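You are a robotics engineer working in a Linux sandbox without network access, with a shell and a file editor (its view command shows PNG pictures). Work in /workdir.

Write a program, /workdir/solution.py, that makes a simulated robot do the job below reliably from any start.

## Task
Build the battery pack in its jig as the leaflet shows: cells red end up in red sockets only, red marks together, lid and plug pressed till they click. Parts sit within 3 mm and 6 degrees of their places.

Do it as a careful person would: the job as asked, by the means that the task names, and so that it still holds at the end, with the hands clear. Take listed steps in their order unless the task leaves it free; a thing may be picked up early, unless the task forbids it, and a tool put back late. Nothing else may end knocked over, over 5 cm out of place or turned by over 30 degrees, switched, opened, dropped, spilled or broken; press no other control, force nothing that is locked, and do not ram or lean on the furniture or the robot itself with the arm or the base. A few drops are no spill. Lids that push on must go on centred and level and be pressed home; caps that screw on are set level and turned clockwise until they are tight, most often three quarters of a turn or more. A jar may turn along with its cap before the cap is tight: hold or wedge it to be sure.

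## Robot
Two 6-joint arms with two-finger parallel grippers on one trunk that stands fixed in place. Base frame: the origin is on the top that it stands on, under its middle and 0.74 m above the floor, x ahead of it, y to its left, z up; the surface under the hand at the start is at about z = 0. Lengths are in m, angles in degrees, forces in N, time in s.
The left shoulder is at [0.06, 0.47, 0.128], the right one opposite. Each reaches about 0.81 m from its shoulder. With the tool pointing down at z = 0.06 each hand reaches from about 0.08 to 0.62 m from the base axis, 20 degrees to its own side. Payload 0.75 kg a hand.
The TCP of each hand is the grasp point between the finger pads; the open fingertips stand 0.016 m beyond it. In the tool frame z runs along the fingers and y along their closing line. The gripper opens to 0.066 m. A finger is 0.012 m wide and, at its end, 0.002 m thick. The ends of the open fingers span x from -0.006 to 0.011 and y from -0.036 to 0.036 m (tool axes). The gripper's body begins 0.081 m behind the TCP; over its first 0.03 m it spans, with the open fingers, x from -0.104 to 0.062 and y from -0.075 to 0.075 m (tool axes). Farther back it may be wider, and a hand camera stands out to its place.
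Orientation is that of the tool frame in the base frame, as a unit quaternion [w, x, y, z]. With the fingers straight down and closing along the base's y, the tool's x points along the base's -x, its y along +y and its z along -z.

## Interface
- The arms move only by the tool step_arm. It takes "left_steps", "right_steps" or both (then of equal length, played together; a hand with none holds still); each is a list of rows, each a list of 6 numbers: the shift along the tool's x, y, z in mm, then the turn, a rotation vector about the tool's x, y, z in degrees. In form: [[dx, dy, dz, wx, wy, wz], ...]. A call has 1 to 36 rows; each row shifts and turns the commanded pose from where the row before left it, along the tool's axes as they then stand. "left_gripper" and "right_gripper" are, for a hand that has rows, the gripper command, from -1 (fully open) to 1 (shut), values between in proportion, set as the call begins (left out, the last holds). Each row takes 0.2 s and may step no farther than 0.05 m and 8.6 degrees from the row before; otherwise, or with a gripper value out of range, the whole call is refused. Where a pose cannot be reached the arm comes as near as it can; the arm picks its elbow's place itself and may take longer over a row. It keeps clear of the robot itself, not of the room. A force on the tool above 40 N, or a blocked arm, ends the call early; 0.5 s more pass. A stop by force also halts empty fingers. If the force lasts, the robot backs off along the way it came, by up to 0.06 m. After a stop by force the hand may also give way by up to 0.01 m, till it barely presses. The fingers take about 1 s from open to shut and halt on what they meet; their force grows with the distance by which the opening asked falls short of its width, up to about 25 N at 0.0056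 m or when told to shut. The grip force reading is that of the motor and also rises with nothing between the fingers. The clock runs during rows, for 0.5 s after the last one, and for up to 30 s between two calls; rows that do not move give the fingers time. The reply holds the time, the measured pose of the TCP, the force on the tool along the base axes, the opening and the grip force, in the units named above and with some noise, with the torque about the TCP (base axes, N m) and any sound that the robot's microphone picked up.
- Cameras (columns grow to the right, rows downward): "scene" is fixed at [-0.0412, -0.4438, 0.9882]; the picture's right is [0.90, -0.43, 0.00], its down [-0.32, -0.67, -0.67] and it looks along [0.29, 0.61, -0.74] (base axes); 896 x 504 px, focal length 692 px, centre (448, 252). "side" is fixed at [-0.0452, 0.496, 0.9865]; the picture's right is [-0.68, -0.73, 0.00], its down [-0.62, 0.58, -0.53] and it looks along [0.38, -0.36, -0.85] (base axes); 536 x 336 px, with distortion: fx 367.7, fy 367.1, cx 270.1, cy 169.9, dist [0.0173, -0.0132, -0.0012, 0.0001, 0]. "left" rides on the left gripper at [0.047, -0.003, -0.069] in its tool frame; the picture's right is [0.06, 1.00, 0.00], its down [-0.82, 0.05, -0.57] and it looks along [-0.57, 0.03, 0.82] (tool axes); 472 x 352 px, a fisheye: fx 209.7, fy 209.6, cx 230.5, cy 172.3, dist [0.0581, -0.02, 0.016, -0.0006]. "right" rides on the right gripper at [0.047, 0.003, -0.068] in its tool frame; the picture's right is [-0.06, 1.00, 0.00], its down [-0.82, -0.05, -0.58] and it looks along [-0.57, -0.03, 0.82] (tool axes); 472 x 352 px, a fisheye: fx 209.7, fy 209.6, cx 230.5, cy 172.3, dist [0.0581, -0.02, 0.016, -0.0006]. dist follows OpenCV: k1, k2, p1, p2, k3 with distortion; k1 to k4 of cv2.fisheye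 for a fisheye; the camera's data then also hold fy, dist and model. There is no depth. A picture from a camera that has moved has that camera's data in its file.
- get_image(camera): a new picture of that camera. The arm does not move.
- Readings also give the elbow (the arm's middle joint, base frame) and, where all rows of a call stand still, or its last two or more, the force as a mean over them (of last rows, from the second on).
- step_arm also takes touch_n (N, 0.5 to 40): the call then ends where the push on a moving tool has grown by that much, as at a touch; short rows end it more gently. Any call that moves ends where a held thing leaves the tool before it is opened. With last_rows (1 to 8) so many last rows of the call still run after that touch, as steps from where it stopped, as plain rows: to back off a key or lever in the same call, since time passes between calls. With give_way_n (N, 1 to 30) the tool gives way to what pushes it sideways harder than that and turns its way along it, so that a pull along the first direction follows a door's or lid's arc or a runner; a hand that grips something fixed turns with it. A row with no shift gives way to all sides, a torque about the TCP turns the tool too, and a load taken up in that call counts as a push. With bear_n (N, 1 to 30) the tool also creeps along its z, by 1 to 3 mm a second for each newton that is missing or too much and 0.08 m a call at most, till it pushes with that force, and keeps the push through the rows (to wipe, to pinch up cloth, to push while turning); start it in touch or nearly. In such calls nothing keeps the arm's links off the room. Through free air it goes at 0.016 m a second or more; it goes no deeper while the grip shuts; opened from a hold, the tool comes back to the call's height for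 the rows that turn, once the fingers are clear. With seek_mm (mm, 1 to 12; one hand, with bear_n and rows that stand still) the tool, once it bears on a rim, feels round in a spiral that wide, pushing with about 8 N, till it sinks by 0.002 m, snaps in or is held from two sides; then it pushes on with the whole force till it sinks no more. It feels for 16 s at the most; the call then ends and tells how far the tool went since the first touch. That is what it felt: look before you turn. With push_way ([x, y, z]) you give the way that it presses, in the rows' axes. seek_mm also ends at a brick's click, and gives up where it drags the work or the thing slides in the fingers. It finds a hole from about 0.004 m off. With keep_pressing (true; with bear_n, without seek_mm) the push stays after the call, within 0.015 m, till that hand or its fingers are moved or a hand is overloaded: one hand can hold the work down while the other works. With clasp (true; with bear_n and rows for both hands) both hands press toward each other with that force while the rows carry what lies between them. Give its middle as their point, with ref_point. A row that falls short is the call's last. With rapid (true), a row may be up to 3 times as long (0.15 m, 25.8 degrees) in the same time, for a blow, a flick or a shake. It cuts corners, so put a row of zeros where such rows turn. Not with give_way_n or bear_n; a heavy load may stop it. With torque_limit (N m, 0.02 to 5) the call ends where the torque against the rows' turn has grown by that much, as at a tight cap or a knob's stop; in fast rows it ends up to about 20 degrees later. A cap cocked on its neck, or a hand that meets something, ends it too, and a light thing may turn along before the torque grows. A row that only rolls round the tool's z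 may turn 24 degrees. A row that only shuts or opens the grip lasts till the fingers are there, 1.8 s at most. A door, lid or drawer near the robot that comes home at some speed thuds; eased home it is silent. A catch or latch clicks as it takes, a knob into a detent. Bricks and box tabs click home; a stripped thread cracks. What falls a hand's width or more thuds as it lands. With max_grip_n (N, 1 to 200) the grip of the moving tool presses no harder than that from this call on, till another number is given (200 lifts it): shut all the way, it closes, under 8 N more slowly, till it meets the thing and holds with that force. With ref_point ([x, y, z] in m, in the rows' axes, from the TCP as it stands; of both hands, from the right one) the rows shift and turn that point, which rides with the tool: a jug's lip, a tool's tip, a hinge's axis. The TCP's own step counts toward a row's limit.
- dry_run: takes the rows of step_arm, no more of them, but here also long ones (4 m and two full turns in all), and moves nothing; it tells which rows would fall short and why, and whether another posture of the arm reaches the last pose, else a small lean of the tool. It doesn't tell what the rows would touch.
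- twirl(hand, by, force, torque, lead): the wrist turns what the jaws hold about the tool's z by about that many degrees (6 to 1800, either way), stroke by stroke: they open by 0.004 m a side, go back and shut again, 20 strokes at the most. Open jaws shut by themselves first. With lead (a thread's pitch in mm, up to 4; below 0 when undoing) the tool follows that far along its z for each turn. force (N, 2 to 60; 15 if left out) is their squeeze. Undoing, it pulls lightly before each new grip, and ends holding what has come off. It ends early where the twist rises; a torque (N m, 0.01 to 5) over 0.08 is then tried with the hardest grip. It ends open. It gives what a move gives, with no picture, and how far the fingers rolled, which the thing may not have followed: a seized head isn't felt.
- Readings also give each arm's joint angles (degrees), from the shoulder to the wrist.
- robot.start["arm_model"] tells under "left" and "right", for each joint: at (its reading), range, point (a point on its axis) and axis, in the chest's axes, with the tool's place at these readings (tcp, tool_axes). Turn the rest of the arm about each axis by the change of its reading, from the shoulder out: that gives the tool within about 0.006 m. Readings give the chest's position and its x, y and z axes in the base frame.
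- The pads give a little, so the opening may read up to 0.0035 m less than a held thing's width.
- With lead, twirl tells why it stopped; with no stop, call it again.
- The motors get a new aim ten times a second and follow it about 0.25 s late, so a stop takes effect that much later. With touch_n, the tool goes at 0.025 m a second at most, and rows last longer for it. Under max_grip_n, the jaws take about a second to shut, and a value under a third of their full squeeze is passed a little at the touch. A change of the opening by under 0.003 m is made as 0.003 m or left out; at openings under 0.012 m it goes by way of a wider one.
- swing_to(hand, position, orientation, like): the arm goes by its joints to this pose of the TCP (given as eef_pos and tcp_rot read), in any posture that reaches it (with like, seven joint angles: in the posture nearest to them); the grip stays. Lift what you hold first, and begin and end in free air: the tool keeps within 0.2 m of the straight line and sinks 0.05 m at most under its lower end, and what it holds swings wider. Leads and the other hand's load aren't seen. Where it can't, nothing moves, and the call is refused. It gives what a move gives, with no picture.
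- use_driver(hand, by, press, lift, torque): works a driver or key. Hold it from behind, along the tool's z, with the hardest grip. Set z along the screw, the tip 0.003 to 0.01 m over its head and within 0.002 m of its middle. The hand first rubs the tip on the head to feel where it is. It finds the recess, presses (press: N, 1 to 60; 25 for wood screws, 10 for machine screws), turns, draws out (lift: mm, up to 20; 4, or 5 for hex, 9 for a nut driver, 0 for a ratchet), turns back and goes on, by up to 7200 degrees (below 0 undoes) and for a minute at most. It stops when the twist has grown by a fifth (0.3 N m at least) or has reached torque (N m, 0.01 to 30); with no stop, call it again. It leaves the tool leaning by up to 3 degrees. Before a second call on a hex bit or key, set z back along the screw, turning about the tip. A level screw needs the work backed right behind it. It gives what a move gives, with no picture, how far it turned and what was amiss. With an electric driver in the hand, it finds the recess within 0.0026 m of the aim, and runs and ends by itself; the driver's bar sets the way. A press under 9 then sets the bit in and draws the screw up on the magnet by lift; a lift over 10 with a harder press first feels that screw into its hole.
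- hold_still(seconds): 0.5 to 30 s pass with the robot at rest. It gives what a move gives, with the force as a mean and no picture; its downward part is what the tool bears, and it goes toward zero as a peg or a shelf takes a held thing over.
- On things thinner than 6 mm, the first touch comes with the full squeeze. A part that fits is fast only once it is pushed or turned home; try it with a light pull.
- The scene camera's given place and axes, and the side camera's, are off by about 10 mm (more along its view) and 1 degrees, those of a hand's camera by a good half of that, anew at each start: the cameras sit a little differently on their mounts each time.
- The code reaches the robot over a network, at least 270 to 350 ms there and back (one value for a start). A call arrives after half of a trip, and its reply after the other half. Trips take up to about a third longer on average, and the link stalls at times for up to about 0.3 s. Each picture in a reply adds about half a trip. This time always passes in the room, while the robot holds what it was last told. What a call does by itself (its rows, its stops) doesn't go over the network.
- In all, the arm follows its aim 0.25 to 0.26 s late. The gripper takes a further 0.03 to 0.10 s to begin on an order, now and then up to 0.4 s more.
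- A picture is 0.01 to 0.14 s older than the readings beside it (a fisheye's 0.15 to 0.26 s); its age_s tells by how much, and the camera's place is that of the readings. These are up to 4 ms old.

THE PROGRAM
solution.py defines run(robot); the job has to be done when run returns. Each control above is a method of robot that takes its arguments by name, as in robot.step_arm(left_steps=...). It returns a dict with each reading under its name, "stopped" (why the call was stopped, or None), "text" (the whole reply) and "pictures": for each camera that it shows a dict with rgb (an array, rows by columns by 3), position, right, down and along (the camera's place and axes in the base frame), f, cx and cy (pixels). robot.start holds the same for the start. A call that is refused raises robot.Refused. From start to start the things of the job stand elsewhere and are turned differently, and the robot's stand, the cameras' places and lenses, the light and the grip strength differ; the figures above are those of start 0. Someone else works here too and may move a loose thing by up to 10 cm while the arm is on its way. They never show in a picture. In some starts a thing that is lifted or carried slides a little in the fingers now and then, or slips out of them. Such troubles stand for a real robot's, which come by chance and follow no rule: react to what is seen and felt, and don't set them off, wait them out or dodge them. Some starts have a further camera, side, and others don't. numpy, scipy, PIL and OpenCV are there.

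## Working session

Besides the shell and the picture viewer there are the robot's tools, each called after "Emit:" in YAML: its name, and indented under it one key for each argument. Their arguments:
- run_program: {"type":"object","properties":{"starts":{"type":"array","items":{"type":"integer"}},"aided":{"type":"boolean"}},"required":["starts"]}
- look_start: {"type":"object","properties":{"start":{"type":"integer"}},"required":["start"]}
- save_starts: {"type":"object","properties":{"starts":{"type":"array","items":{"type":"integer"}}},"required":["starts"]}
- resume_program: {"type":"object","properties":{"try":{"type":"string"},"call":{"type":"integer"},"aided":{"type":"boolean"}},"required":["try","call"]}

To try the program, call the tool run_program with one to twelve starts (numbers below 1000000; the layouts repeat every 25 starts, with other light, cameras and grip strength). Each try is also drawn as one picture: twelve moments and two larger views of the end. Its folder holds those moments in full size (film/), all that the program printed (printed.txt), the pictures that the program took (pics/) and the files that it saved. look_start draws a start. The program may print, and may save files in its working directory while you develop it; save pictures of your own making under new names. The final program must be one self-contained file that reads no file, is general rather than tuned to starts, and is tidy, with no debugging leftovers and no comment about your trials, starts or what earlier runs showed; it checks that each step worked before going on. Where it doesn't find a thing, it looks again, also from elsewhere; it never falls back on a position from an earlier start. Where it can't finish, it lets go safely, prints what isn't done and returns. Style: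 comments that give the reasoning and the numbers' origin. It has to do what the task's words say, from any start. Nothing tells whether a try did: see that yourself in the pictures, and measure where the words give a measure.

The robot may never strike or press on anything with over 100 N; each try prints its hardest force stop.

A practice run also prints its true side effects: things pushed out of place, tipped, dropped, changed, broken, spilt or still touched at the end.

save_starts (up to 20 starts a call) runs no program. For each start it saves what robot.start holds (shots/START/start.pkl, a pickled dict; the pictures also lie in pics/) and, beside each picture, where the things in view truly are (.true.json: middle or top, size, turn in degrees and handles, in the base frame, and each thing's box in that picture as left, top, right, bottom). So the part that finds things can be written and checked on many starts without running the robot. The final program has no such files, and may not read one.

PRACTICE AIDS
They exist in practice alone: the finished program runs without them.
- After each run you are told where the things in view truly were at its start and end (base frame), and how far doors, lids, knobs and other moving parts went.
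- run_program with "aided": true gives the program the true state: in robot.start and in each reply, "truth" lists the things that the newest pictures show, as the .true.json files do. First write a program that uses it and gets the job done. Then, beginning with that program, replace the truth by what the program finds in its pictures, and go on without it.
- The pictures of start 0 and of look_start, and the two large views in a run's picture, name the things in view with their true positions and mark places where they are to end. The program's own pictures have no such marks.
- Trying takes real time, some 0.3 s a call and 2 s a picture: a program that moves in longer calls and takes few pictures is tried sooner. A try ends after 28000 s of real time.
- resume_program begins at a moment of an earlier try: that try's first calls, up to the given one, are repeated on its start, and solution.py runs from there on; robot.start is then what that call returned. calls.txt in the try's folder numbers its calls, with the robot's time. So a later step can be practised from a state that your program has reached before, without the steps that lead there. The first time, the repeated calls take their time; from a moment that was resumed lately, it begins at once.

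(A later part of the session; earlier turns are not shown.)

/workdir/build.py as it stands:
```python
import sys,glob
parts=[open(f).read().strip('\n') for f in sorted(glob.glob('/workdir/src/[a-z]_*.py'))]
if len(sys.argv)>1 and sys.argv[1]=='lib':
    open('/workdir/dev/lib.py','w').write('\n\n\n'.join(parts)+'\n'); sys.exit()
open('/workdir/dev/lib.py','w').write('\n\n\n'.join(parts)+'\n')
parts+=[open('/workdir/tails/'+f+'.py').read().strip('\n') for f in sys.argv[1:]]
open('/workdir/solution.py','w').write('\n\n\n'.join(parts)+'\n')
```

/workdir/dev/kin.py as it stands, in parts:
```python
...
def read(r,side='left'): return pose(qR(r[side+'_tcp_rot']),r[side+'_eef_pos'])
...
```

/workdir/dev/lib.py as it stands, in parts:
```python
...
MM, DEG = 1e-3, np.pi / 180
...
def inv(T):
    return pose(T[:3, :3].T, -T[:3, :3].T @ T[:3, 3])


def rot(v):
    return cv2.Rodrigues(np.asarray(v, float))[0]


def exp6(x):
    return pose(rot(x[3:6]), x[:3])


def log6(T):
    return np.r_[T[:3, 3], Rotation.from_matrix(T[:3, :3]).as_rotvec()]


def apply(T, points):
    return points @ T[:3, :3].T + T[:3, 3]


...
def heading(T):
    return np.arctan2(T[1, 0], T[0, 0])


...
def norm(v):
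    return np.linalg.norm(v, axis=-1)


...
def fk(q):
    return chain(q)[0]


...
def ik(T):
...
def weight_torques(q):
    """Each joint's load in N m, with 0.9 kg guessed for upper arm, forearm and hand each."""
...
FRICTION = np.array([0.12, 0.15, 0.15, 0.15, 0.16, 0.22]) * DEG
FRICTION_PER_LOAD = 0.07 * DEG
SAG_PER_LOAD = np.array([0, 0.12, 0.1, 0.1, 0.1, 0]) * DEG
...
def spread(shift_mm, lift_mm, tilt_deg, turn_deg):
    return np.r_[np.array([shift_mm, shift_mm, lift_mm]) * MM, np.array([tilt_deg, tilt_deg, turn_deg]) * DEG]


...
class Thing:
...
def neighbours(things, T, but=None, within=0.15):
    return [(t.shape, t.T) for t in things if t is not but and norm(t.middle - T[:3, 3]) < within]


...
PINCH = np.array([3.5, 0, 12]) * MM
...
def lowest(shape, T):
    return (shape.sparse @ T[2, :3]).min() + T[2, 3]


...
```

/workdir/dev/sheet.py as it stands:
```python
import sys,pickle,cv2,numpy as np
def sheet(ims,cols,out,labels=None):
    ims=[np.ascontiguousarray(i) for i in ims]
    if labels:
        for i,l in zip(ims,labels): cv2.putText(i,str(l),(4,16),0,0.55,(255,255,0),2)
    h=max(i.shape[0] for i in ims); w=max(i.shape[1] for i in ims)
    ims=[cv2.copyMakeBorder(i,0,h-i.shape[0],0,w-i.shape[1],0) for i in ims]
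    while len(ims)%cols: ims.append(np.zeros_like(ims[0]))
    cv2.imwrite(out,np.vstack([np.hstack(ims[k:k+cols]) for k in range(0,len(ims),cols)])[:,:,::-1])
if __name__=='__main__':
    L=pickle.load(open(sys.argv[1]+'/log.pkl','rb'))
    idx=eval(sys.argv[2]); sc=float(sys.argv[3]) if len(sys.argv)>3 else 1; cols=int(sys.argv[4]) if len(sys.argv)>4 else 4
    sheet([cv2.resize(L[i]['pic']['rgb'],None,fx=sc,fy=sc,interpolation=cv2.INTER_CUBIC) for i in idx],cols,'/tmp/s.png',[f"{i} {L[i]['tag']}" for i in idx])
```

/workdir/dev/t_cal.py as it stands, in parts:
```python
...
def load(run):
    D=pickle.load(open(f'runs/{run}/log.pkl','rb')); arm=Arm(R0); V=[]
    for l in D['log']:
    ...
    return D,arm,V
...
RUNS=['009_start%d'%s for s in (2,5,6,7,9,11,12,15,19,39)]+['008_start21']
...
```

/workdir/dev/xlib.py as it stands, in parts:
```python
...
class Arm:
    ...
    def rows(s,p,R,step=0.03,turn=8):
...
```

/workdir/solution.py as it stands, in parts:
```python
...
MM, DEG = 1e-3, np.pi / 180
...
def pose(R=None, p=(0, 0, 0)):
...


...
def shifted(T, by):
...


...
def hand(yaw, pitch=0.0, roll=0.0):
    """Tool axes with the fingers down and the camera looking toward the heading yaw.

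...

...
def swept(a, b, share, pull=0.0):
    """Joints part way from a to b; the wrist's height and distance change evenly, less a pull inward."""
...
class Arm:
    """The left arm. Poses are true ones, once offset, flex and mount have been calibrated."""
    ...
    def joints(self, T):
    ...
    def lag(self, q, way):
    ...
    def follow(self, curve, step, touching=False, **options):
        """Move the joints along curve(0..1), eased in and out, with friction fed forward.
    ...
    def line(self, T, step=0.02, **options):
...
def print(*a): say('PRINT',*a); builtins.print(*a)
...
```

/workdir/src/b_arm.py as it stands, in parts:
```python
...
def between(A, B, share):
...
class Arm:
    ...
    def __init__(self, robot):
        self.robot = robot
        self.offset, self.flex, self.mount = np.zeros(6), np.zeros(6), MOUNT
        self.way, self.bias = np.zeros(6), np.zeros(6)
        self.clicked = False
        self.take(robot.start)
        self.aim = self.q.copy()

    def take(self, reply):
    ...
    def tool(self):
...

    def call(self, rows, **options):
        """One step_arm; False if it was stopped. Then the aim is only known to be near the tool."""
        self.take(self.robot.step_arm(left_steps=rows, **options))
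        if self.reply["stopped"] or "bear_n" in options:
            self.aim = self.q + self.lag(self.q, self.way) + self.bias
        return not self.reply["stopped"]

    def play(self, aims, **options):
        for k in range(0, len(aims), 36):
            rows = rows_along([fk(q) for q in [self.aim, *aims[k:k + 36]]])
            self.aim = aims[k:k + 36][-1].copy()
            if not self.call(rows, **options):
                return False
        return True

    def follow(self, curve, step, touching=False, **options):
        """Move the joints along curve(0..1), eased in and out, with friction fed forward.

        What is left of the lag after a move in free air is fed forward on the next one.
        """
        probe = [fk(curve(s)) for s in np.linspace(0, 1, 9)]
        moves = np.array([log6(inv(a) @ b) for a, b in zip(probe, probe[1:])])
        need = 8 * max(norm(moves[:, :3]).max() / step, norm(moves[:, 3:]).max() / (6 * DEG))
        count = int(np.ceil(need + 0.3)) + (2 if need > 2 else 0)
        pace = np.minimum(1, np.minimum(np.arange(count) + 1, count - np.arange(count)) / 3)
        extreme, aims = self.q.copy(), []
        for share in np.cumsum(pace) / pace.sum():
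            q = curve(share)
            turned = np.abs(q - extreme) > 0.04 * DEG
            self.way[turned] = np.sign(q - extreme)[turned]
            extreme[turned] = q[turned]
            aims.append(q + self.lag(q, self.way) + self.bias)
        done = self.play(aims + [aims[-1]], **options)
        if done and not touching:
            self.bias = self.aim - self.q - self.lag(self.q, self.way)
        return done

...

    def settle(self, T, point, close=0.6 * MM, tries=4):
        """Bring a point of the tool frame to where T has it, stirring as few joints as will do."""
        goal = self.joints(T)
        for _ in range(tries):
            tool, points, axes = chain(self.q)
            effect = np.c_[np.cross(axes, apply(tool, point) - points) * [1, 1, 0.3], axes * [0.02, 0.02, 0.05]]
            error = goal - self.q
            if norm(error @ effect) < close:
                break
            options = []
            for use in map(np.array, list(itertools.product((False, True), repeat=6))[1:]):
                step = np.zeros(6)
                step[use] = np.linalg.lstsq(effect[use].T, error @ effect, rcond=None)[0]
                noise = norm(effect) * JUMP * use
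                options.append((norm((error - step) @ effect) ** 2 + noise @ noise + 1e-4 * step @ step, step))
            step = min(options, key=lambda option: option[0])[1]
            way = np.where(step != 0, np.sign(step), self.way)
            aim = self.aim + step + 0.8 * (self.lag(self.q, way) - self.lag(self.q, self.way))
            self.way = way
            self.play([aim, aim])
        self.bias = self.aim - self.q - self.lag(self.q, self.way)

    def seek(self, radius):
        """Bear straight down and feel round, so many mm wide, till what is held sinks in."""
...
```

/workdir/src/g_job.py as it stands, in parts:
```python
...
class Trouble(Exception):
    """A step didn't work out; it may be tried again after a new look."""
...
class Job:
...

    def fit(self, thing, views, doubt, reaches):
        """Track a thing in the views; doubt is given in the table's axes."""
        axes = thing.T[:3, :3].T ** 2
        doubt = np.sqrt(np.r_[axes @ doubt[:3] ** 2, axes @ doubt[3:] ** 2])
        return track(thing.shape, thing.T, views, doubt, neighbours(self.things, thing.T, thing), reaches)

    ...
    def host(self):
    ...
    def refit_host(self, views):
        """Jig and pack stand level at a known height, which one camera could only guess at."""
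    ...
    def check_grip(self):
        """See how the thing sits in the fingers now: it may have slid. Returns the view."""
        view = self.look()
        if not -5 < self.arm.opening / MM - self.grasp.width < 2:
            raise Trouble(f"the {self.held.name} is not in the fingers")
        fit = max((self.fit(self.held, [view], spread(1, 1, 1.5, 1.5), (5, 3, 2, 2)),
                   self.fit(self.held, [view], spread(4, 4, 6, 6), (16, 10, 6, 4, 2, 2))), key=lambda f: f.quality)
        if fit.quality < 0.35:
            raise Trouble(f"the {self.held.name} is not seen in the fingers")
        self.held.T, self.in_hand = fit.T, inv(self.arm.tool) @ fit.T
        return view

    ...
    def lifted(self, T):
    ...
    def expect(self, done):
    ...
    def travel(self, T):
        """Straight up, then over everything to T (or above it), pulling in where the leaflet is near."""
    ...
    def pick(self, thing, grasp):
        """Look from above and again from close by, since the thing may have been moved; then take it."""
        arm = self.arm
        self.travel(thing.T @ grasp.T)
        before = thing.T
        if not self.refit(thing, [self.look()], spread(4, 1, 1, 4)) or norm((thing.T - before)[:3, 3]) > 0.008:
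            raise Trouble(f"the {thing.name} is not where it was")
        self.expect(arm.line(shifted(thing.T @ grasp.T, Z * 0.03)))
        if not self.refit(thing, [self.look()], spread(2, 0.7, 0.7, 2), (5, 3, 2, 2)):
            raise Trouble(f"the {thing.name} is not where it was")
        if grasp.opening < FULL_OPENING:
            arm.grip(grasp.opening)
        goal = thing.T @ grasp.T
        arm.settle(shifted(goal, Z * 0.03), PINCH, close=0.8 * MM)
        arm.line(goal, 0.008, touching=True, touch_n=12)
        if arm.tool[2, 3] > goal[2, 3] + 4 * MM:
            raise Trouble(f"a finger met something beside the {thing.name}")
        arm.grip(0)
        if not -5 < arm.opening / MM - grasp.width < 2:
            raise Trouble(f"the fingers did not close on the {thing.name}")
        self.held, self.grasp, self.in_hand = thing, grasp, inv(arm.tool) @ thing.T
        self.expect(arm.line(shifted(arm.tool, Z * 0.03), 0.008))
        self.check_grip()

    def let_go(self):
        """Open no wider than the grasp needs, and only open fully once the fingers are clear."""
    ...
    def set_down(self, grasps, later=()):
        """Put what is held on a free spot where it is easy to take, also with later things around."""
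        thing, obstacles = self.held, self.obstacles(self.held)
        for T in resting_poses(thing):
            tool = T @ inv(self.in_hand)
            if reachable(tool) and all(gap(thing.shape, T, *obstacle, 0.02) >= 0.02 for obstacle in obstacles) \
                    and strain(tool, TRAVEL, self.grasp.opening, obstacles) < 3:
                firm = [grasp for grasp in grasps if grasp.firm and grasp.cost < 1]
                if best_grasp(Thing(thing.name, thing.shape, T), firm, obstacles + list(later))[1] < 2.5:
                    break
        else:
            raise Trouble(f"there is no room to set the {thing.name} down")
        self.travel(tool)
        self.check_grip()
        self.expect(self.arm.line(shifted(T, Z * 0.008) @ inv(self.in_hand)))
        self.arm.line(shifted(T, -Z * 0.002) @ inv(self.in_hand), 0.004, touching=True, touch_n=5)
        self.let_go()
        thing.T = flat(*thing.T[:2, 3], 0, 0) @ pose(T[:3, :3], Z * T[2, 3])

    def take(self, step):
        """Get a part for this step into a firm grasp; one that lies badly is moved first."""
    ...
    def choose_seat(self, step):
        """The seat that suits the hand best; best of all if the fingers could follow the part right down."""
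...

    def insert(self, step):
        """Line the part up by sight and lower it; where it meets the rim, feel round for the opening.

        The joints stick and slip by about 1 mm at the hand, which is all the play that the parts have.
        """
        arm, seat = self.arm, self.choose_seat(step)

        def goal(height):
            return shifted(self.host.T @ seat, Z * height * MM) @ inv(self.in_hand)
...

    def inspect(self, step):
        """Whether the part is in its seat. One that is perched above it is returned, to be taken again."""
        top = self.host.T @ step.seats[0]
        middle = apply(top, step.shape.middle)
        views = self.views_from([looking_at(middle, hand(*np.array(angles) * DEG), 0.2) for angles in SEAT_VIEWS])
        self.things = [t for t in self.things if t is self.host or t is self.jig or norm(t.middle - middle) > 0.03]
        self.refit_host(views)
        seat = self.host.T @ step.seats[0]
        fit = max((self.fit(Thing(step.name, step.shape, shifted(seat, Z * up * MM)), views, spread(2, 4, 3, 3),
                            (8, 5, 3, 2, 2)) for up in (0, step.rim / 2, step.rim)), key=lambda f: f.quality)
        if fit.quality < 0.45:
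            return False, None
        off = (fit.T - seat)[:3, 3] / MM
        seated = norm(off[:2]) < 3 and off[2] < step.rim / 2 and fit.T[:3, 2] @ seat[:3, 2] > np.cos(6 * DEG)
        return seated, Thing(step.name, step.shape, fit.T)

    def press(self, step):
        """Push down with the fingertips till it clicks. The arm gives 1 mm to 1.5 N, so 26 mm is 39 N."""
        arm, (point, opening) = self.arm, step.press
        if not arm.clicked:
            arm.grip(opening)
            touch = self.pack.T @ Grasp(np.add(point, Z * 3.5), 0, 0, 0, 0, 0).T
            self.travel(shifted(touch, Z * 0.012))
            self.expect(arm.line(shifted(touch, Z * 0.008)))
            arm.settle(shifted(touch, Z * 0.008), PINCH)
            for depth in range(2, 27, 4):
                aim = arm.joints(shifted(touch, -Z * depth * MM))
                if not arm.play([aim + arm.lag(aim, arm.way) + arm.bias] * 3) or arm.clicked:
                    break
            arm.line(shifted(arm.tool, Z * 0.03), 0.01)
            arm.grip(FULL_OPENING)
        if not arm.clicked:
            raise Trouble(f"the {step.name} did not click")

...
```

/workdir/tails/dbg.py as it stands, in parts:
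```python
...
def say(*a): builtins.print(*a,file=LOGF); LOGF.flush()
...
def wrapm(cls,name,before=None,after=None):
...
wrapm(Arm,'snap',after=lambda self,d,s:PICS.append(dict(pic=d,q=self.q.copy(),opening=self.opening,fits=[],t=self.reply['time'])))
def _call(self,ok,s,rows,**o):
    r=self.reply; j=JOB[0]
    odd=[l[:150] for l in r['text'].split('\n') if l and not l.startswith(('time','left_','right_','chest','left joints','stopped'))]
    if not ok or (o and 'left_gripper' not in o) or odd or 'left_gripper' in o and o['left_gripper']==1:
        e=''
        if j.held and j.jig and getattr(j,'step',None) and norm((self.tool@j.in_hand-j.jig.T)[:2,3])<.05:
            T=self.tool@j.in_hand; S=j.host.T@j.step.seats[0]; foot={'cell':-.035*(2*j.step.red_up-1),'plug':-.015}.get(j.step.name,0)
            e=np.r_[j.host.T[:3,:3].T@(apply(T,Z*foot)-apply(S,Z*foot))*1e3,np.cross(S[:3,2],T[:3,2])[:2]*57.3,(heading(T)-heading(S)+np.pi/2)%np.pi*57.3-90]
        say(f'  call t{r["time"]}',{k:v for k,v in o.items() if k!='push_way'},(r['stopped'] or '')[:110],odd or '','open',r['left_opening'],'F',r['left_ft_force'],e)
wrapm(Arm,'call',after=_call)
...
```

View /tmp/s.png

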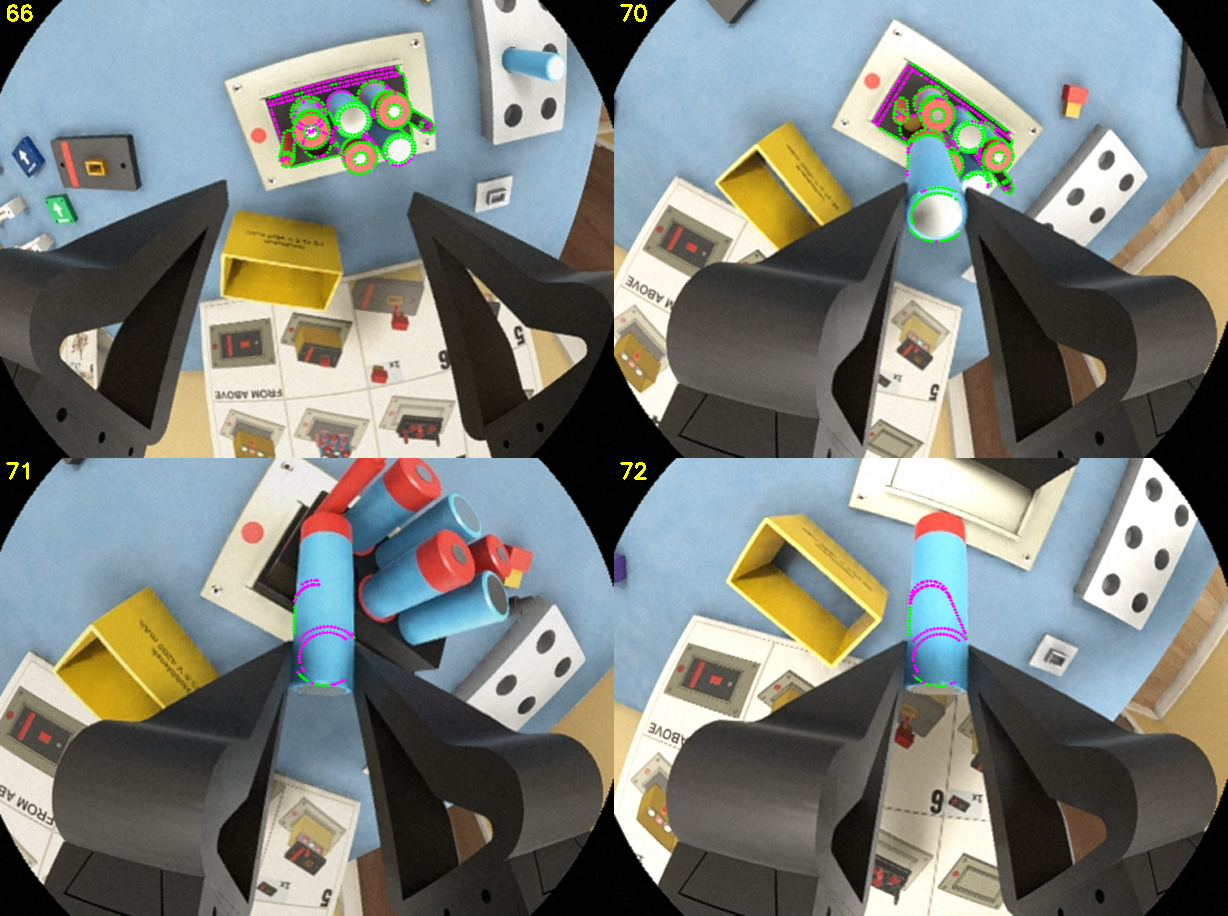

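```bash
cd /workdir && cat > tails/stops.py <<'E'
def run(robot):
    arm=Arm(robot); np.set_printoptions(precision=2,suppress=True,linewidth=200)
    T=pose(hand(-90*DEG),(.36,.215,.2))
    a,b=arm.q,arm.joints(T); arm.follow(lambda s:swept(a,b,s),.04)
    for k in range(4):
        arm.line(T); b0=arm.bias.copy()
        arm.line(shifted(T,np.array([(0,0,-.03),(.02,0,-.03),(0,0,-.03),(0,.02,0)][k])),.004,touch_n=1+k%2*2); r=arm.reply
        if k==0: print(r['text'])
        arm.aim=arm.q.copy(); q0=arm.q.copy(); way=arm.way.copy()
        arm.line(shifted(T,np.array([.03,.03,.03]))); arm.line(T)
        print(k,'command-measured at stop (deg)',-(arm.bias-b0)/DEG,'lag',(arm.lag(q0,way))/DEG,'b0',b0/DEG,'F',r['left_ft_force'],r['stopped'][-60:])
        arm.aim=arm.aim-(arm.bias-b0); arm.bias=b0
E
python build.py stops; sed -i 's/^def run(robot):\n    job/XX/' solution.py
```

```text
(no output)
```

Emit:
run_program:
  starts: [7]
  aided: true

```text
start 7: the program ran to its end; ended at 32 s after 17 calls; force stops 0; side effects: none; picture: runs/014_start7/film.png
truly, at the start (base frame, m): pack base middle [0.312, 0.074, 0.043], turned -178.0 degrees; pack cell middle [0.251, 0.182, 0.035], turned 1.0 degrees; pack cell middle [0.282, 0.423, 0.04], turned -88.0 degrees; pack cell middle [0.339, 0.493, 0.035], turned -108.0 degrees; pack cell middle [0.336, 0.377, 0.04], turned -88.0 degrees; pack cell middle [0.494, 0.234, 0.035], turned -8.0 degrees; pack cell middle [0.386, 0.427, 0.04], turned -88.0 degrees; pack casing middle [0.481, 0.124, 0.035], turned -118.0 degrees; contact lid middle [0.323, -0.039, 0.01], turned -112.0 degrees; safety plug middle [0.415, 0.299, 0.015], turned -23.0 degrees; motor arm middle [0.387, -0.273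, 0.018], turned -89.0 degrees; motor arm middle [0.458, -0.273, 0.018], turned -86.0 degrees; motor arm middle [0.315, -0.273, 0.018], turned -93.0 degrees; leaflet middle [0.679, -0.505, 0.133], turned -90.0 degrees; motor arm middle [0.252, -0.273, 0.018], turned -88.0 degrees; cell stand middle [0.335, 0.401, 0.011], turned -88.0 degrees
truly, at the end (base frame, m): pack base middle [0.312, 0.074, 0.043], turned -178.0 degrees; pack cell middle [0.251, 0.182, 0.035], turned 1.0 degrees; pack cell middle [0.282, 0.423, 0.04], turned -88.0 degrees; pack cell middle [0.339, 0.493, 0.035], turned -108.0 degrees; pack cell middle [0.336, 0.377, 0.04], turned -88.0 degrees; pack cell middle [0.494, 0.234, 0.035], turned -8.0 degrees; pack cell middle [0.386, 0.427, 0.04], turned -88.0 degrees; pack casing middle [0.481, 0.124, 0.035], turned -118.0 degrees; contact lid middle [0.323, -0.039, 0.01], turned -112.0 degrees; safety plug middle [0.415, 0.299, 0.015], turned -23.0 degrees; cell stand middle [0.335, 0.401, 0.011], turned -88.0 degrees; motor arm middle [0.387, -0.273, 0.018], turned -89.0 degrees; motor arm middle [0.458, -0.273, 0.018], turned -86.0 degrees; motor arm middle [0.315, -0.273, 0.018], turned -93.0 degrees; plug stand middle [0.485, 0.375, 0.007], turned -90.0 degrees; leaflet middle [0.679, -0.505, 0.133], turned -90.0 degrees
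time: 7.0
left_eef_pos: [0.3584, 0.2162, 0.1983]
left_tcp_rot: [-0.005, 0.707, 0.707, 0.0]
left_ft_force: [-3.6, 2.3, -2.1]
left_ft_torque: [-0.06, -0.18, -0.02]
left_opening: 0.066
left_gripper_force: 0.1
left_joint angles: [40.4, 6.8, 0.0, 87.2, -0.1, 86.6, -49.6]
left_elbow: [0.132, 0.409, 0.419]
right_eef_pos: [0.3955, -0.4711, 0.2031]
right_tcp_rot: [-0.007, -0.001, 1.0, -0.001]
right_ft_force: [1.3, -0.2, 0.8]
right_ft_torque: [-0.06, 0.13, 0.0]
right_opening: 0.066
right_gripper_force: 0.1
right_joint angles: [-0.1, -3.8, 0.0, 99.3, -0.1, 85.4, -0.2]
right_elbow: [0.1002, -0.47, 0.4312]
left joints allow a turn about the tool's z of: [120.0, -220.0]
chest position: [-0.0, 0.0001, 0.128]
chest axes: [[1.0, 0.0, 0.0], [0.0, 1.0, 0.0], [0.0, 0.0, 1.0]]
stopped in row 3 (left hand): the force on the tool changed by as much as was asked; the commanded pose now lies on the row's line, as far along as the tool got
0 command-measured at stop (deg) [ 0.64  0.48 -0.76 -1.1   0.24  0.69] lag [ 0.12 -0.17  0.02 -0.16 -0.17  0.22] b0 [ 0.3   0.36  0.12 -0.65  0.04  0.34] F [-3.6, 2.3, -2.1] ose now lies on the row's line, as far along as the tool got
1 command-measured at stop (deg) [ 0.44  0.09 -0.44 -0.97  0.29  0.56] lag [ 0.12 -0.17  0.02 -0.16 -0.17  0.22] b0 [ 0.52  0.43  0.35 -0.97  0.1   0.58] F [-1.6, 0.9, -2.2] ose now lies on the row's line, as far along as the tool got
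2 command-measured at stop (deg) [ 0.57  0.04 -0.95 -1.19  1.46  0.54] lag [-0.12 -0.17  0.02  0.15 -0.17 -0.22] b0 [ 0.44  0.33  0.21 -0.97  0.34  0.41] F [-1.5, 0.0, -1.3] ose now lies on the row's line, as far along as the tool got
3 command-measured at stop (deg) [ 0.6  -0.02  0.18 -1.24  0.33  0.54] lag [ 0.12 -1.35  0.02 -0.16 -0.17  0.22] b0 [ 0.65  0.23  0.52 -1.17  0.5   0.64] F [-4.7, 3.1, -2.0] ose now lies on the row's line, as far along as the tool got
```

```bash
cd /workdir
cat > dev/t_lag.py <<'E'
from t_cal import *
for run in RUNS:
    M=pickle.load(open(f'runs/{run}/log.pkl','rb'))['mov']
    aim=np.array([m[2] for m in M]); q=np.array([m[3] for m in M]); way=np.array([m[4] for m in M]); load=np.array([weight_torques(x) for x in q])
    moved=np.abs(np.diff(q,axis=0,prepend=q[:1]*0))>1.5*DEG
    C=pose(p=(.32,.48,.24))
    def res(x,full=True):
        E=C@exp6(x[:6]/U)@inv(C); a=np.array([ik(E@fk(v)) for v in aim])
        lag=(FRICTION+FRICTION_PER_LOAD*np.abs(load))*way*x[6:12]-SAG_PER_LOAD*load*x[12]
        return (a-q-lag)/DEG*moved
    x0=np.r_[np.zeros(6),np.ones(7)]
    s=least_squares(lambda x:np.r_[res(x).ravel(),.01*(x-x0)],x0)
    rms=lambda r:np.sqrt((r**2).sum(0)/moved.sum(0))
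    print(run[4:],'E',s.x[:6].round(1),'fr',s.x[6:12],'sag',s.x[12:],'rms0',rms(res(x0)),'rms',rms(res(s.x)))
E
python dev/t_lag.py
```

```text
start2 E [ 0.4 -0.1  3.8 -0.5 -0.8 -0. ] fr [0.9  1.18 1.12 1.17 1.54 0.88] sag [1.25] rms0 [0.14 0.3  0.6  0.4  0.33 0.27] rms [0.11 0.12 0.2  0.21 0.14 0.21]
start5 E [ 1.1  0.4  3.4  0.  -0.6 -0.1] fr [1.05 1.05 0.82 1.13 1.37 0.81] sag [1.01] rms0 [0.14 0.25 0.5  0.49 0.27 0.25] rms [0.11 0.15 0.21 0.14 0.18 0.22]
start6 E [-0.5 -0.3  2.5 -0.3 -0.5  0.1] fr [1.06 1.1  1.15 1.31 1.46 0.99] sag [0.98] rms0 [0.18 0.39 0.51 0.39 0.29 0.34] rms [0.14 0.2  0.3  0.16 0.23 0.24]
start7 E [-0.3  0.5  3.7 -0.1 -0.9  0.1] fr [0.97 1.05 0.62 1.05 1.25 1.37] sag [1.18] rms0 [0.17 0.38 0.37 0.63 0.22 0.47] rms [0.15 0.16 0.25 0.19 0.19 0.3 ]
start9 E [ 0.1  0.2  4.4 -0.1 -0.9  0. ] fr [1.46 1.2  1.17 0.88 1.3  0.91] sag [1.21] rms0 [0.22 0.36 0.4  0.7  0.28 0.44] rms [0.12 0.18 0.21 0.18 0.23 0.22]
start11 E [ 1.1  0.1  3.6 -0.2 -0.8 -0. ] fr [1.18 1.17 1.07 0.59 1.08 1.03] sag [1.2] rms0 [0.12 0.22 0.43 0.5  0.26 0.28] rms [0.08 0.13 0.2  0.1  0.24 0.2 ]
start12 E [ 0.6  0.8  3.3 -0.1 -0.8  0.1] fr [0.75 1.01 0.75 0.67 0.96 0.79] sag [1.11] rms0 [0.14 0.27 0.33 0.6  0.15 0.28] rms [0.07 0.12 0.15 0.17 0.13 0.23]
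start15 E [ 0.4 -0.2  3.5 -0.  -0.7 -0. ] fr [1.01 1.06 1.08 1.38 0.88 1.59] sag [1.03] rms0 [0.2  0.27 0.48 0.54 0.29 0.36] rms [0.13 0.12 0.23 0.22 0.23 0.25]
start19 E [ 0.4 -0.5  4.2 -0.3 -0.8  0. ] fr [1.14 1.16 0.91 1.02 0.92 0.92] sag [1.28] rms0 [0.17 0.23 0.59 0.49 0.29 0.36] rms [0.13 0.19 0.24 0.19 0.19 0.25]
start39 E [-0.2 -0.3  3.4 -0.1 -0.8  0.1] fr [1.3  1.05 0.97 0.87 1.3  1.1 ] sag [1.01] rms0 [0.24 0.4  0.42 0.64 0.28 0.41] rms [0.13 0.15 0.24 0.17 0.19 0.27]
start21 E [ 0.5 -0.1  3.  -0.3 -0.5  0.1] fr [1.2  1.08 0.91 0.87 0.99 0.71] sag [1.13] rms0 [0.17 0.23 0.65 0.36 0.34 0.32] rms [0.16 0.21 0.31 0.18 0.24 0.27]
```

```bash
cd /workdir && python - <<'E'
p='/workdir/src/b_arm.py'; s=open(p).read()
s=s.replace("""        self.take(robot.start)
        self.aim = self.q.copy()
""","""        self.take(robot.start)
        self.aim, self.moves = self.q + self.lag(self.q, 0), 1
""")
a=s.index("    def call(self"); b=s.index("    def play(")
s=s[:a]+'''    def call(self, rows, **options):
        """One step_arm; False if it was stopped. After a stop the aim is taken to be the tool's pose."""
        self.take(self.robot.step_arm(left_steps=rows, **options))
        if self.reply["stopped"] or "bear_n" in options:
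            self.aim, self.moves, self.bias = self.q.copy(), 1, -self.lag(self.q, self.way)
        return not self.reply["stopped"]

'''+s[b:]
a=s.index("    def follow(self"); b=s.index("    def settle(")
s=s[:a]+'''    def follow(self, curve, step, touching=False):
        """Move the joints along curve(0..1), eased in and out, with their lag fed forward.

        What the model of the lag misses in free air holds for the next degree or two. Over long
        moves its mean is an error in the aim itself, which is only known from summing up rows.
        """
        probe = [fk(curve(s)) for s in np.linspace(0, 1, 9)]
        moves = np.array([log6(inv(a) @ b) for a, b in zip(probe, probe[1:])])
        need = 8 * max(norm(moves[:, :3]).max() / step, norm(moves[:, 3:]).max() / (6 * DEG))
        count = int(np.ceil(need + 0.3)) + (2 if need > 2 else 0)
        pace = np.minimum(1, np.minimum(np.arange(count) + 1, count - np.arange(count)) / 3)
        start, extreme, aims = self.q, self.q.copy(), []
        for share in np.cumsum(pace) / pace.sum():
            q = curve(share)
            turned = np.abs(q - extreme) > 0.04 * DEG
            self.way[turned] = np.sign(q - extreme)[turned]
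            extreme[turned] = q[turned]
            bias = self.bias * np.exp(-np.abs(q - start) / (2 * DEG))
            aims.append(q + self.lag(q, self.way) + bias)
        self.bias = bias
        done = self.play(aims + [aims[-1]])
        if done and not touching:
            if np.abs(self.q - start).max() > 8 * DEG:
                self.moves = min(self.moves + 1, 10)
                self.aim -= (self.aim - self.q - self.lag(self.q, self.way)) / self.moves
            self.bias = self.aim - self.q - self.lag(self.q, self.way)
        return done

    def line(self, T, step=0.02, touching=False):
        here = self.tool
        return self.follow(lambda share: self.joints(between(here, T, share)), step, touching)

    def lower(self, T):
        """Go down to T in steps of 7 mm at most; False where the tool stays behind, as on something.

        The arm gives 1 mm to 1.5 N, so this feels a touch at some 5 to 15 N. The force reading
        can't do that: friction alone swings it by 10 N.
        """
        here = self.tool
        count = int(np.ceil(max(here[2, 3] - T[2, 3], MM) / 0.007))
        for k in range(count):
            goal = between(here, T, (k + 1) / count)
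            if not self.line(goal, 0.004, touching=True) or self.tool[2, 3] > goal[2, 3] + 3.5 * MM:
                return False
        return True

'''+s[b:]
open(p,'w').write(s)

p='/workdir/src/g_job.py'; s=open(p).read()
s=s.replace("""        arm.line(goal, 0.008, touching=True, touch_n=12)
        if arm.tool[2, 3] > goal[2, 3] + 4 * MM:
""","""        if not arm.lower(goal):
""")
s=s.replace("""        self.expect(arm.line(shifted(arm.tool, Z * 0.03), 0.008))
        self.check_grip()""","""        self.expect(arm.line(shifted(arm.tool, Z * 0.03), 0.008, touching=True))
        self.check_grip()""")
s=s.replace("""        self.expect(self.arm.line(shifted(T, Z * 0.008) @ inv(self.in_hand)))
        self.arm.line(shifted(T, -Z * 0.002) @ inv(self.in_hand), 0.004, touching=True, touch_n=5)
""","""        self.expect(self.arm.line(shifted(T, Z * 0.02) @ inv(self.in_hand)))
        self.arm.lower(shifted(T, -Z * 0.002) @ inv(self.in_hand))
""")
s=s.replace("""        if fit.quality < 0.35:
            raise Trouble(f"the {self.held.name} is not seen""","""        if fit.quality < 0.45:
            # It can only turn about the line between the pads.
            hinge = self.arm.tool @ pose(p=PINCH)
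            turned = [hinge @ pose(rot(Y * a * DEG)) @ inv(hinge) @ self.held.T for a in range(-90, 91, 15) if a]
            fit = max([fit] + [self.fit(Thing(self.held.name, self.held.shape, T), [view], spread(4, 4, 8, 8),
                                        (16, 10, 6, 4, 2, 2), self.held) for T in turned], key=lambda f: f.quality)
        if fit.quality < 0.35:
            raise Trouble(f"the {self.held.name} is not seen""")
s=s.replace("def fit(self, thing, views, doubt, reaches):","def fit(self, thing, views, doubt, reaches, but=None):").replace("neighbours(self.things, thing.T, thing), reaches)","neighbours(self.things, thing.T, but or thing), reaches)")
a=s.index("    def insert(self"); b=s.index("    def inspect(")
s=s[:a]+'''    def over(self, seat, height):
        """The tool's pose that holds the part so many mm above its seat."""
        return shifted(self.host.T @ seat, Z * height * MM) @ inv(self.in_hand)

    def height(self, seat):
        return (self.arm.tool @ self.in_hand - self.host.T @ seat)[2, 3] / MM

    def line_up(self, T, close):
        """Settle at T so that the held part's lower end, which goes in first, is in its place."""
        part = T @ self.in_hand
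        foot = np.r_[apply(part, self.held.shape.middle)[:2], lowest(self.held.shape, part)]
        self.arm.settle(T, apply(inv(T), foot), close)

    def insert(self, step):
        """Line the part up high above its seat and come straight down, past posts and cells."""
        arm = self.arm
        for _ in range(3):
            seat = self.choose_seat(step)
            self.travel(self.over(seat, step.rim))
            self.refit_host([self.check_grip()])
            above = self.lifted(self.over(seat, step.rim))
            if norm(log6(inv(arm.tool) @ above)[3:]) > 5 * DEG:
                continue
            self.expect(arm.line(above))
            self.line_up(above, 0.8 * MM)
            if arm.lower(self.over(seat, step.rim + 3)) and self.feel_in(step, seat):
                return self.let_go()
            self.expect(arm.line(shifted(arm.tool, Z * 0.015), 0.008, touching=True))
            self.check_grip()
        raise Trouble(f"the {step.name} did not go in")

    def feel_in(self, step, seat):
        """From just above the rim, get the part into its opening.

        The joints stick and slip by about 1 mm at the hand, which is all the play the parts have.
        So a miss is normal: lift and aim anew; if that doesn't help, feel round on the rim.
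        """
        arm = self.arm
        for radius in (0, 0, 0, 3, 0, 4):
            self.refit_host([self.check_grip()])
            start = self.over(seat, step.rim + 3)
            if norm((start - arm.tool)[:2, 3]) > 4 * MM:
                return False
            self.line_up(start, 0.5 * MM)
            arm.line(self.over(seat, step.rim - 6.5), 0.004, touching=True)
            if self.height(seat) > step.rim - 3.5 and radius:
                arm.seek(radius)
            if self.height(seat) < step.rim - 3.5:
                rest = (self.height(seat) - (step.let_go or -3)) * MM
                arm.line(shifted(arm.tool, -Z * rest), 0.004, touching=True)
                self.check_grip()
                if self.height(seat) < step.let_go + 4:
                    return True
            arm.line(shifted(arm.tool, Z * (step.rim + 3 - self.height(seat)) * MM), 0.004, touching=True)
        return False

'''+s[b:]
s=s.replace("""            for depth in range(2, 27, 4):
                aim = arm.joints(shifted(touch, -Z * depth * MM))
                if not arm.play([aim + arm.lag(aim, arm.way) + arm.bias] * 3) or arm.clicked:
                    break
            arm.line(shifted(arm.tool, Z * 0.03), 0.01)
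""","""            for depth in range(2, 27, 4):
                aim = arm.joints(shifted(touch, -Z * depth * MM))
                if not arm.play([aim + arm.lag(aim, arm.way) + arm.bias] * 3) or arm.clicked:
                    break
            arm.line(shifted(touch, Z * 0.03), 0.004, touching=True)
""")
open(p,'w').write(s)

p='/workdir/tails/dbg.py'; s=open(p).read()
a=s.index("        e=''\n"); b=s.index("        say(f'  call")
s=s[:a]+"        e=offs()\n"+s[b:]
s=s.replace("def _call(","""def offs():
    j=JOB[0]; self=j.arm
    if j.held and j.jig and getattr(j,'step',None) and j.step.name==j.held.name and norm((self.tool@j.in_hand-j.jig.T)[:2,3])<.05:
        T=self.tool@j.in_hand; S=j.host.T@j.step.seats[0]; foot={'cell':-.035*(2*j.step.red_up-1),'plug':-.015}.get(j.step.name,0)
        return np.r_[(apply(T,Z*foot)-apply(S,Z*foot))*1e3,np.cross(S[:3,2],T[:3,2])[:2]*57.3,((heading(T)-heading(S)+np.pi/2)%np.pi*57.3-90)*(j.step.name!='cell')]
    return ''
def _line(self,ok,s,T,step=.02,touching=False):
    import sys
    if sys._getframe(2).f_code.co_name=='feel_in': say('  line',s,'->',offs(),'F',self.reply['left_ft_force'])
wrapm(Arm,'line',before=lambda *a,**k:offs(),after=_line)
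def _call(""")
s=s.replace(" or 'left_gripper' in o and o['left_gripper']==1","")
open(p,'w').write(s)
E
python build.py dbg
```

```text
(no output)
```

Emit:
run_program:
  starts: [7]
  aided: true

```text
start 7: the program ran to its end; ended at 1421 s after 878 calls; force stops 0; side effects: none; picture: runs/015_start7/film.png
truly, at the start (base frame, m): pack base middle [0.312, 0.074, 0.043], turned -178.0 degrees; pack cell middle [0.251, 0.182, 0.035], turned 1.0 degrees; pack cell middle [0.282, 0.423, 0.04], turned -88.0 degrees; pack cell middle [0.339, 0.493, 0.035], turned -108.0 degrees; pack cell middle [0.336, 0.377, 0.04], turned -88.0 degrees; pack cell middle [0.494, 0.234, 0.035], turned -8.0 degrees; pack cell middle [0.386, 0.427, 0.04], turned -88.0 degrees; pack casing middle [0.481, 0.124, 0.035], turned -118.0 degrees; contact lid middle [0.323, -0.039, 0.01], turned -112.0 degrees; safety plug middle [0.415, 0.299, 0.015], turned -23.0 degrees; motor arm middle [0.387, -0.273, 0.018], turned -89.0 degrees; motor arm middle [0.458, -0.273, 0.018], turned -86.0 degrees; motor arm middle [0.315, -0.273, 0.018], turned -93.0 degrees; leaflet middle [0.679, -0.505, 0.133], turned -90.0 degrees; motor arm middle [0.252, -0.273, 0.018], turned -88.0 degrees; cell stand middle [0.335, 0.401, 0.011], turned -88.0 degrees
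truly, at the end (base frame, m): pack base middle [0.431, 0.25, 0.053], turned -155.0 degrees; pack cell middle [0.449, 0.272, 0.05], turned -112.0 degrees; pack cell middle [0.414, 0.229, 0.055], turned -99.0 degrees; pack cell middle [0.404, 0.251, 0.057], turned 100.0 degrees; pack cell middle [0.426, 0.261, 0.053], turned 172.0 degrees; pack cell middle [0.437, 0.239, 0.052], turned -49.0 degrees; pack cell middle [0.459, 0.249, 0.048], turned 172.0 degrees; pack casing middle [0.432, 0.25, 0.052], turned 25.0 degrees; contact lid middle [0.439, 0.25, 0.097], turned -155.0 degrees; safety plug middle [0.376, 0.169, 0.018], turned -170.0 degrees; speed controller middle [0.275, -0.14, 0.005], turned -82.0 degrees; flight controller middle [0.355, -0.14, 0.005], turned -104.0 degrees; motor arm middle [0.387, -0.273, 0.018], turned -89.0 degrees; motor arm middle [0.458, -0.273, 0.018], turned -86.0 degrees; motor arm middle [0.315, -0.273, 0.018], turned -93.0 degrees; flight camera middle [0.425, -0.141, 0.013], turned -78.0 degrees
base: the base is not in the fingers
cell 1: the cell can't be put in as it is held
plug: the plug did not go in
plug: no plug is to be seen
plug: no plug is to be seen
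plug: no plug is to be seen
plug: no plug is to be seen
Stopped: the plug could not be put in. Not done: plug.
```

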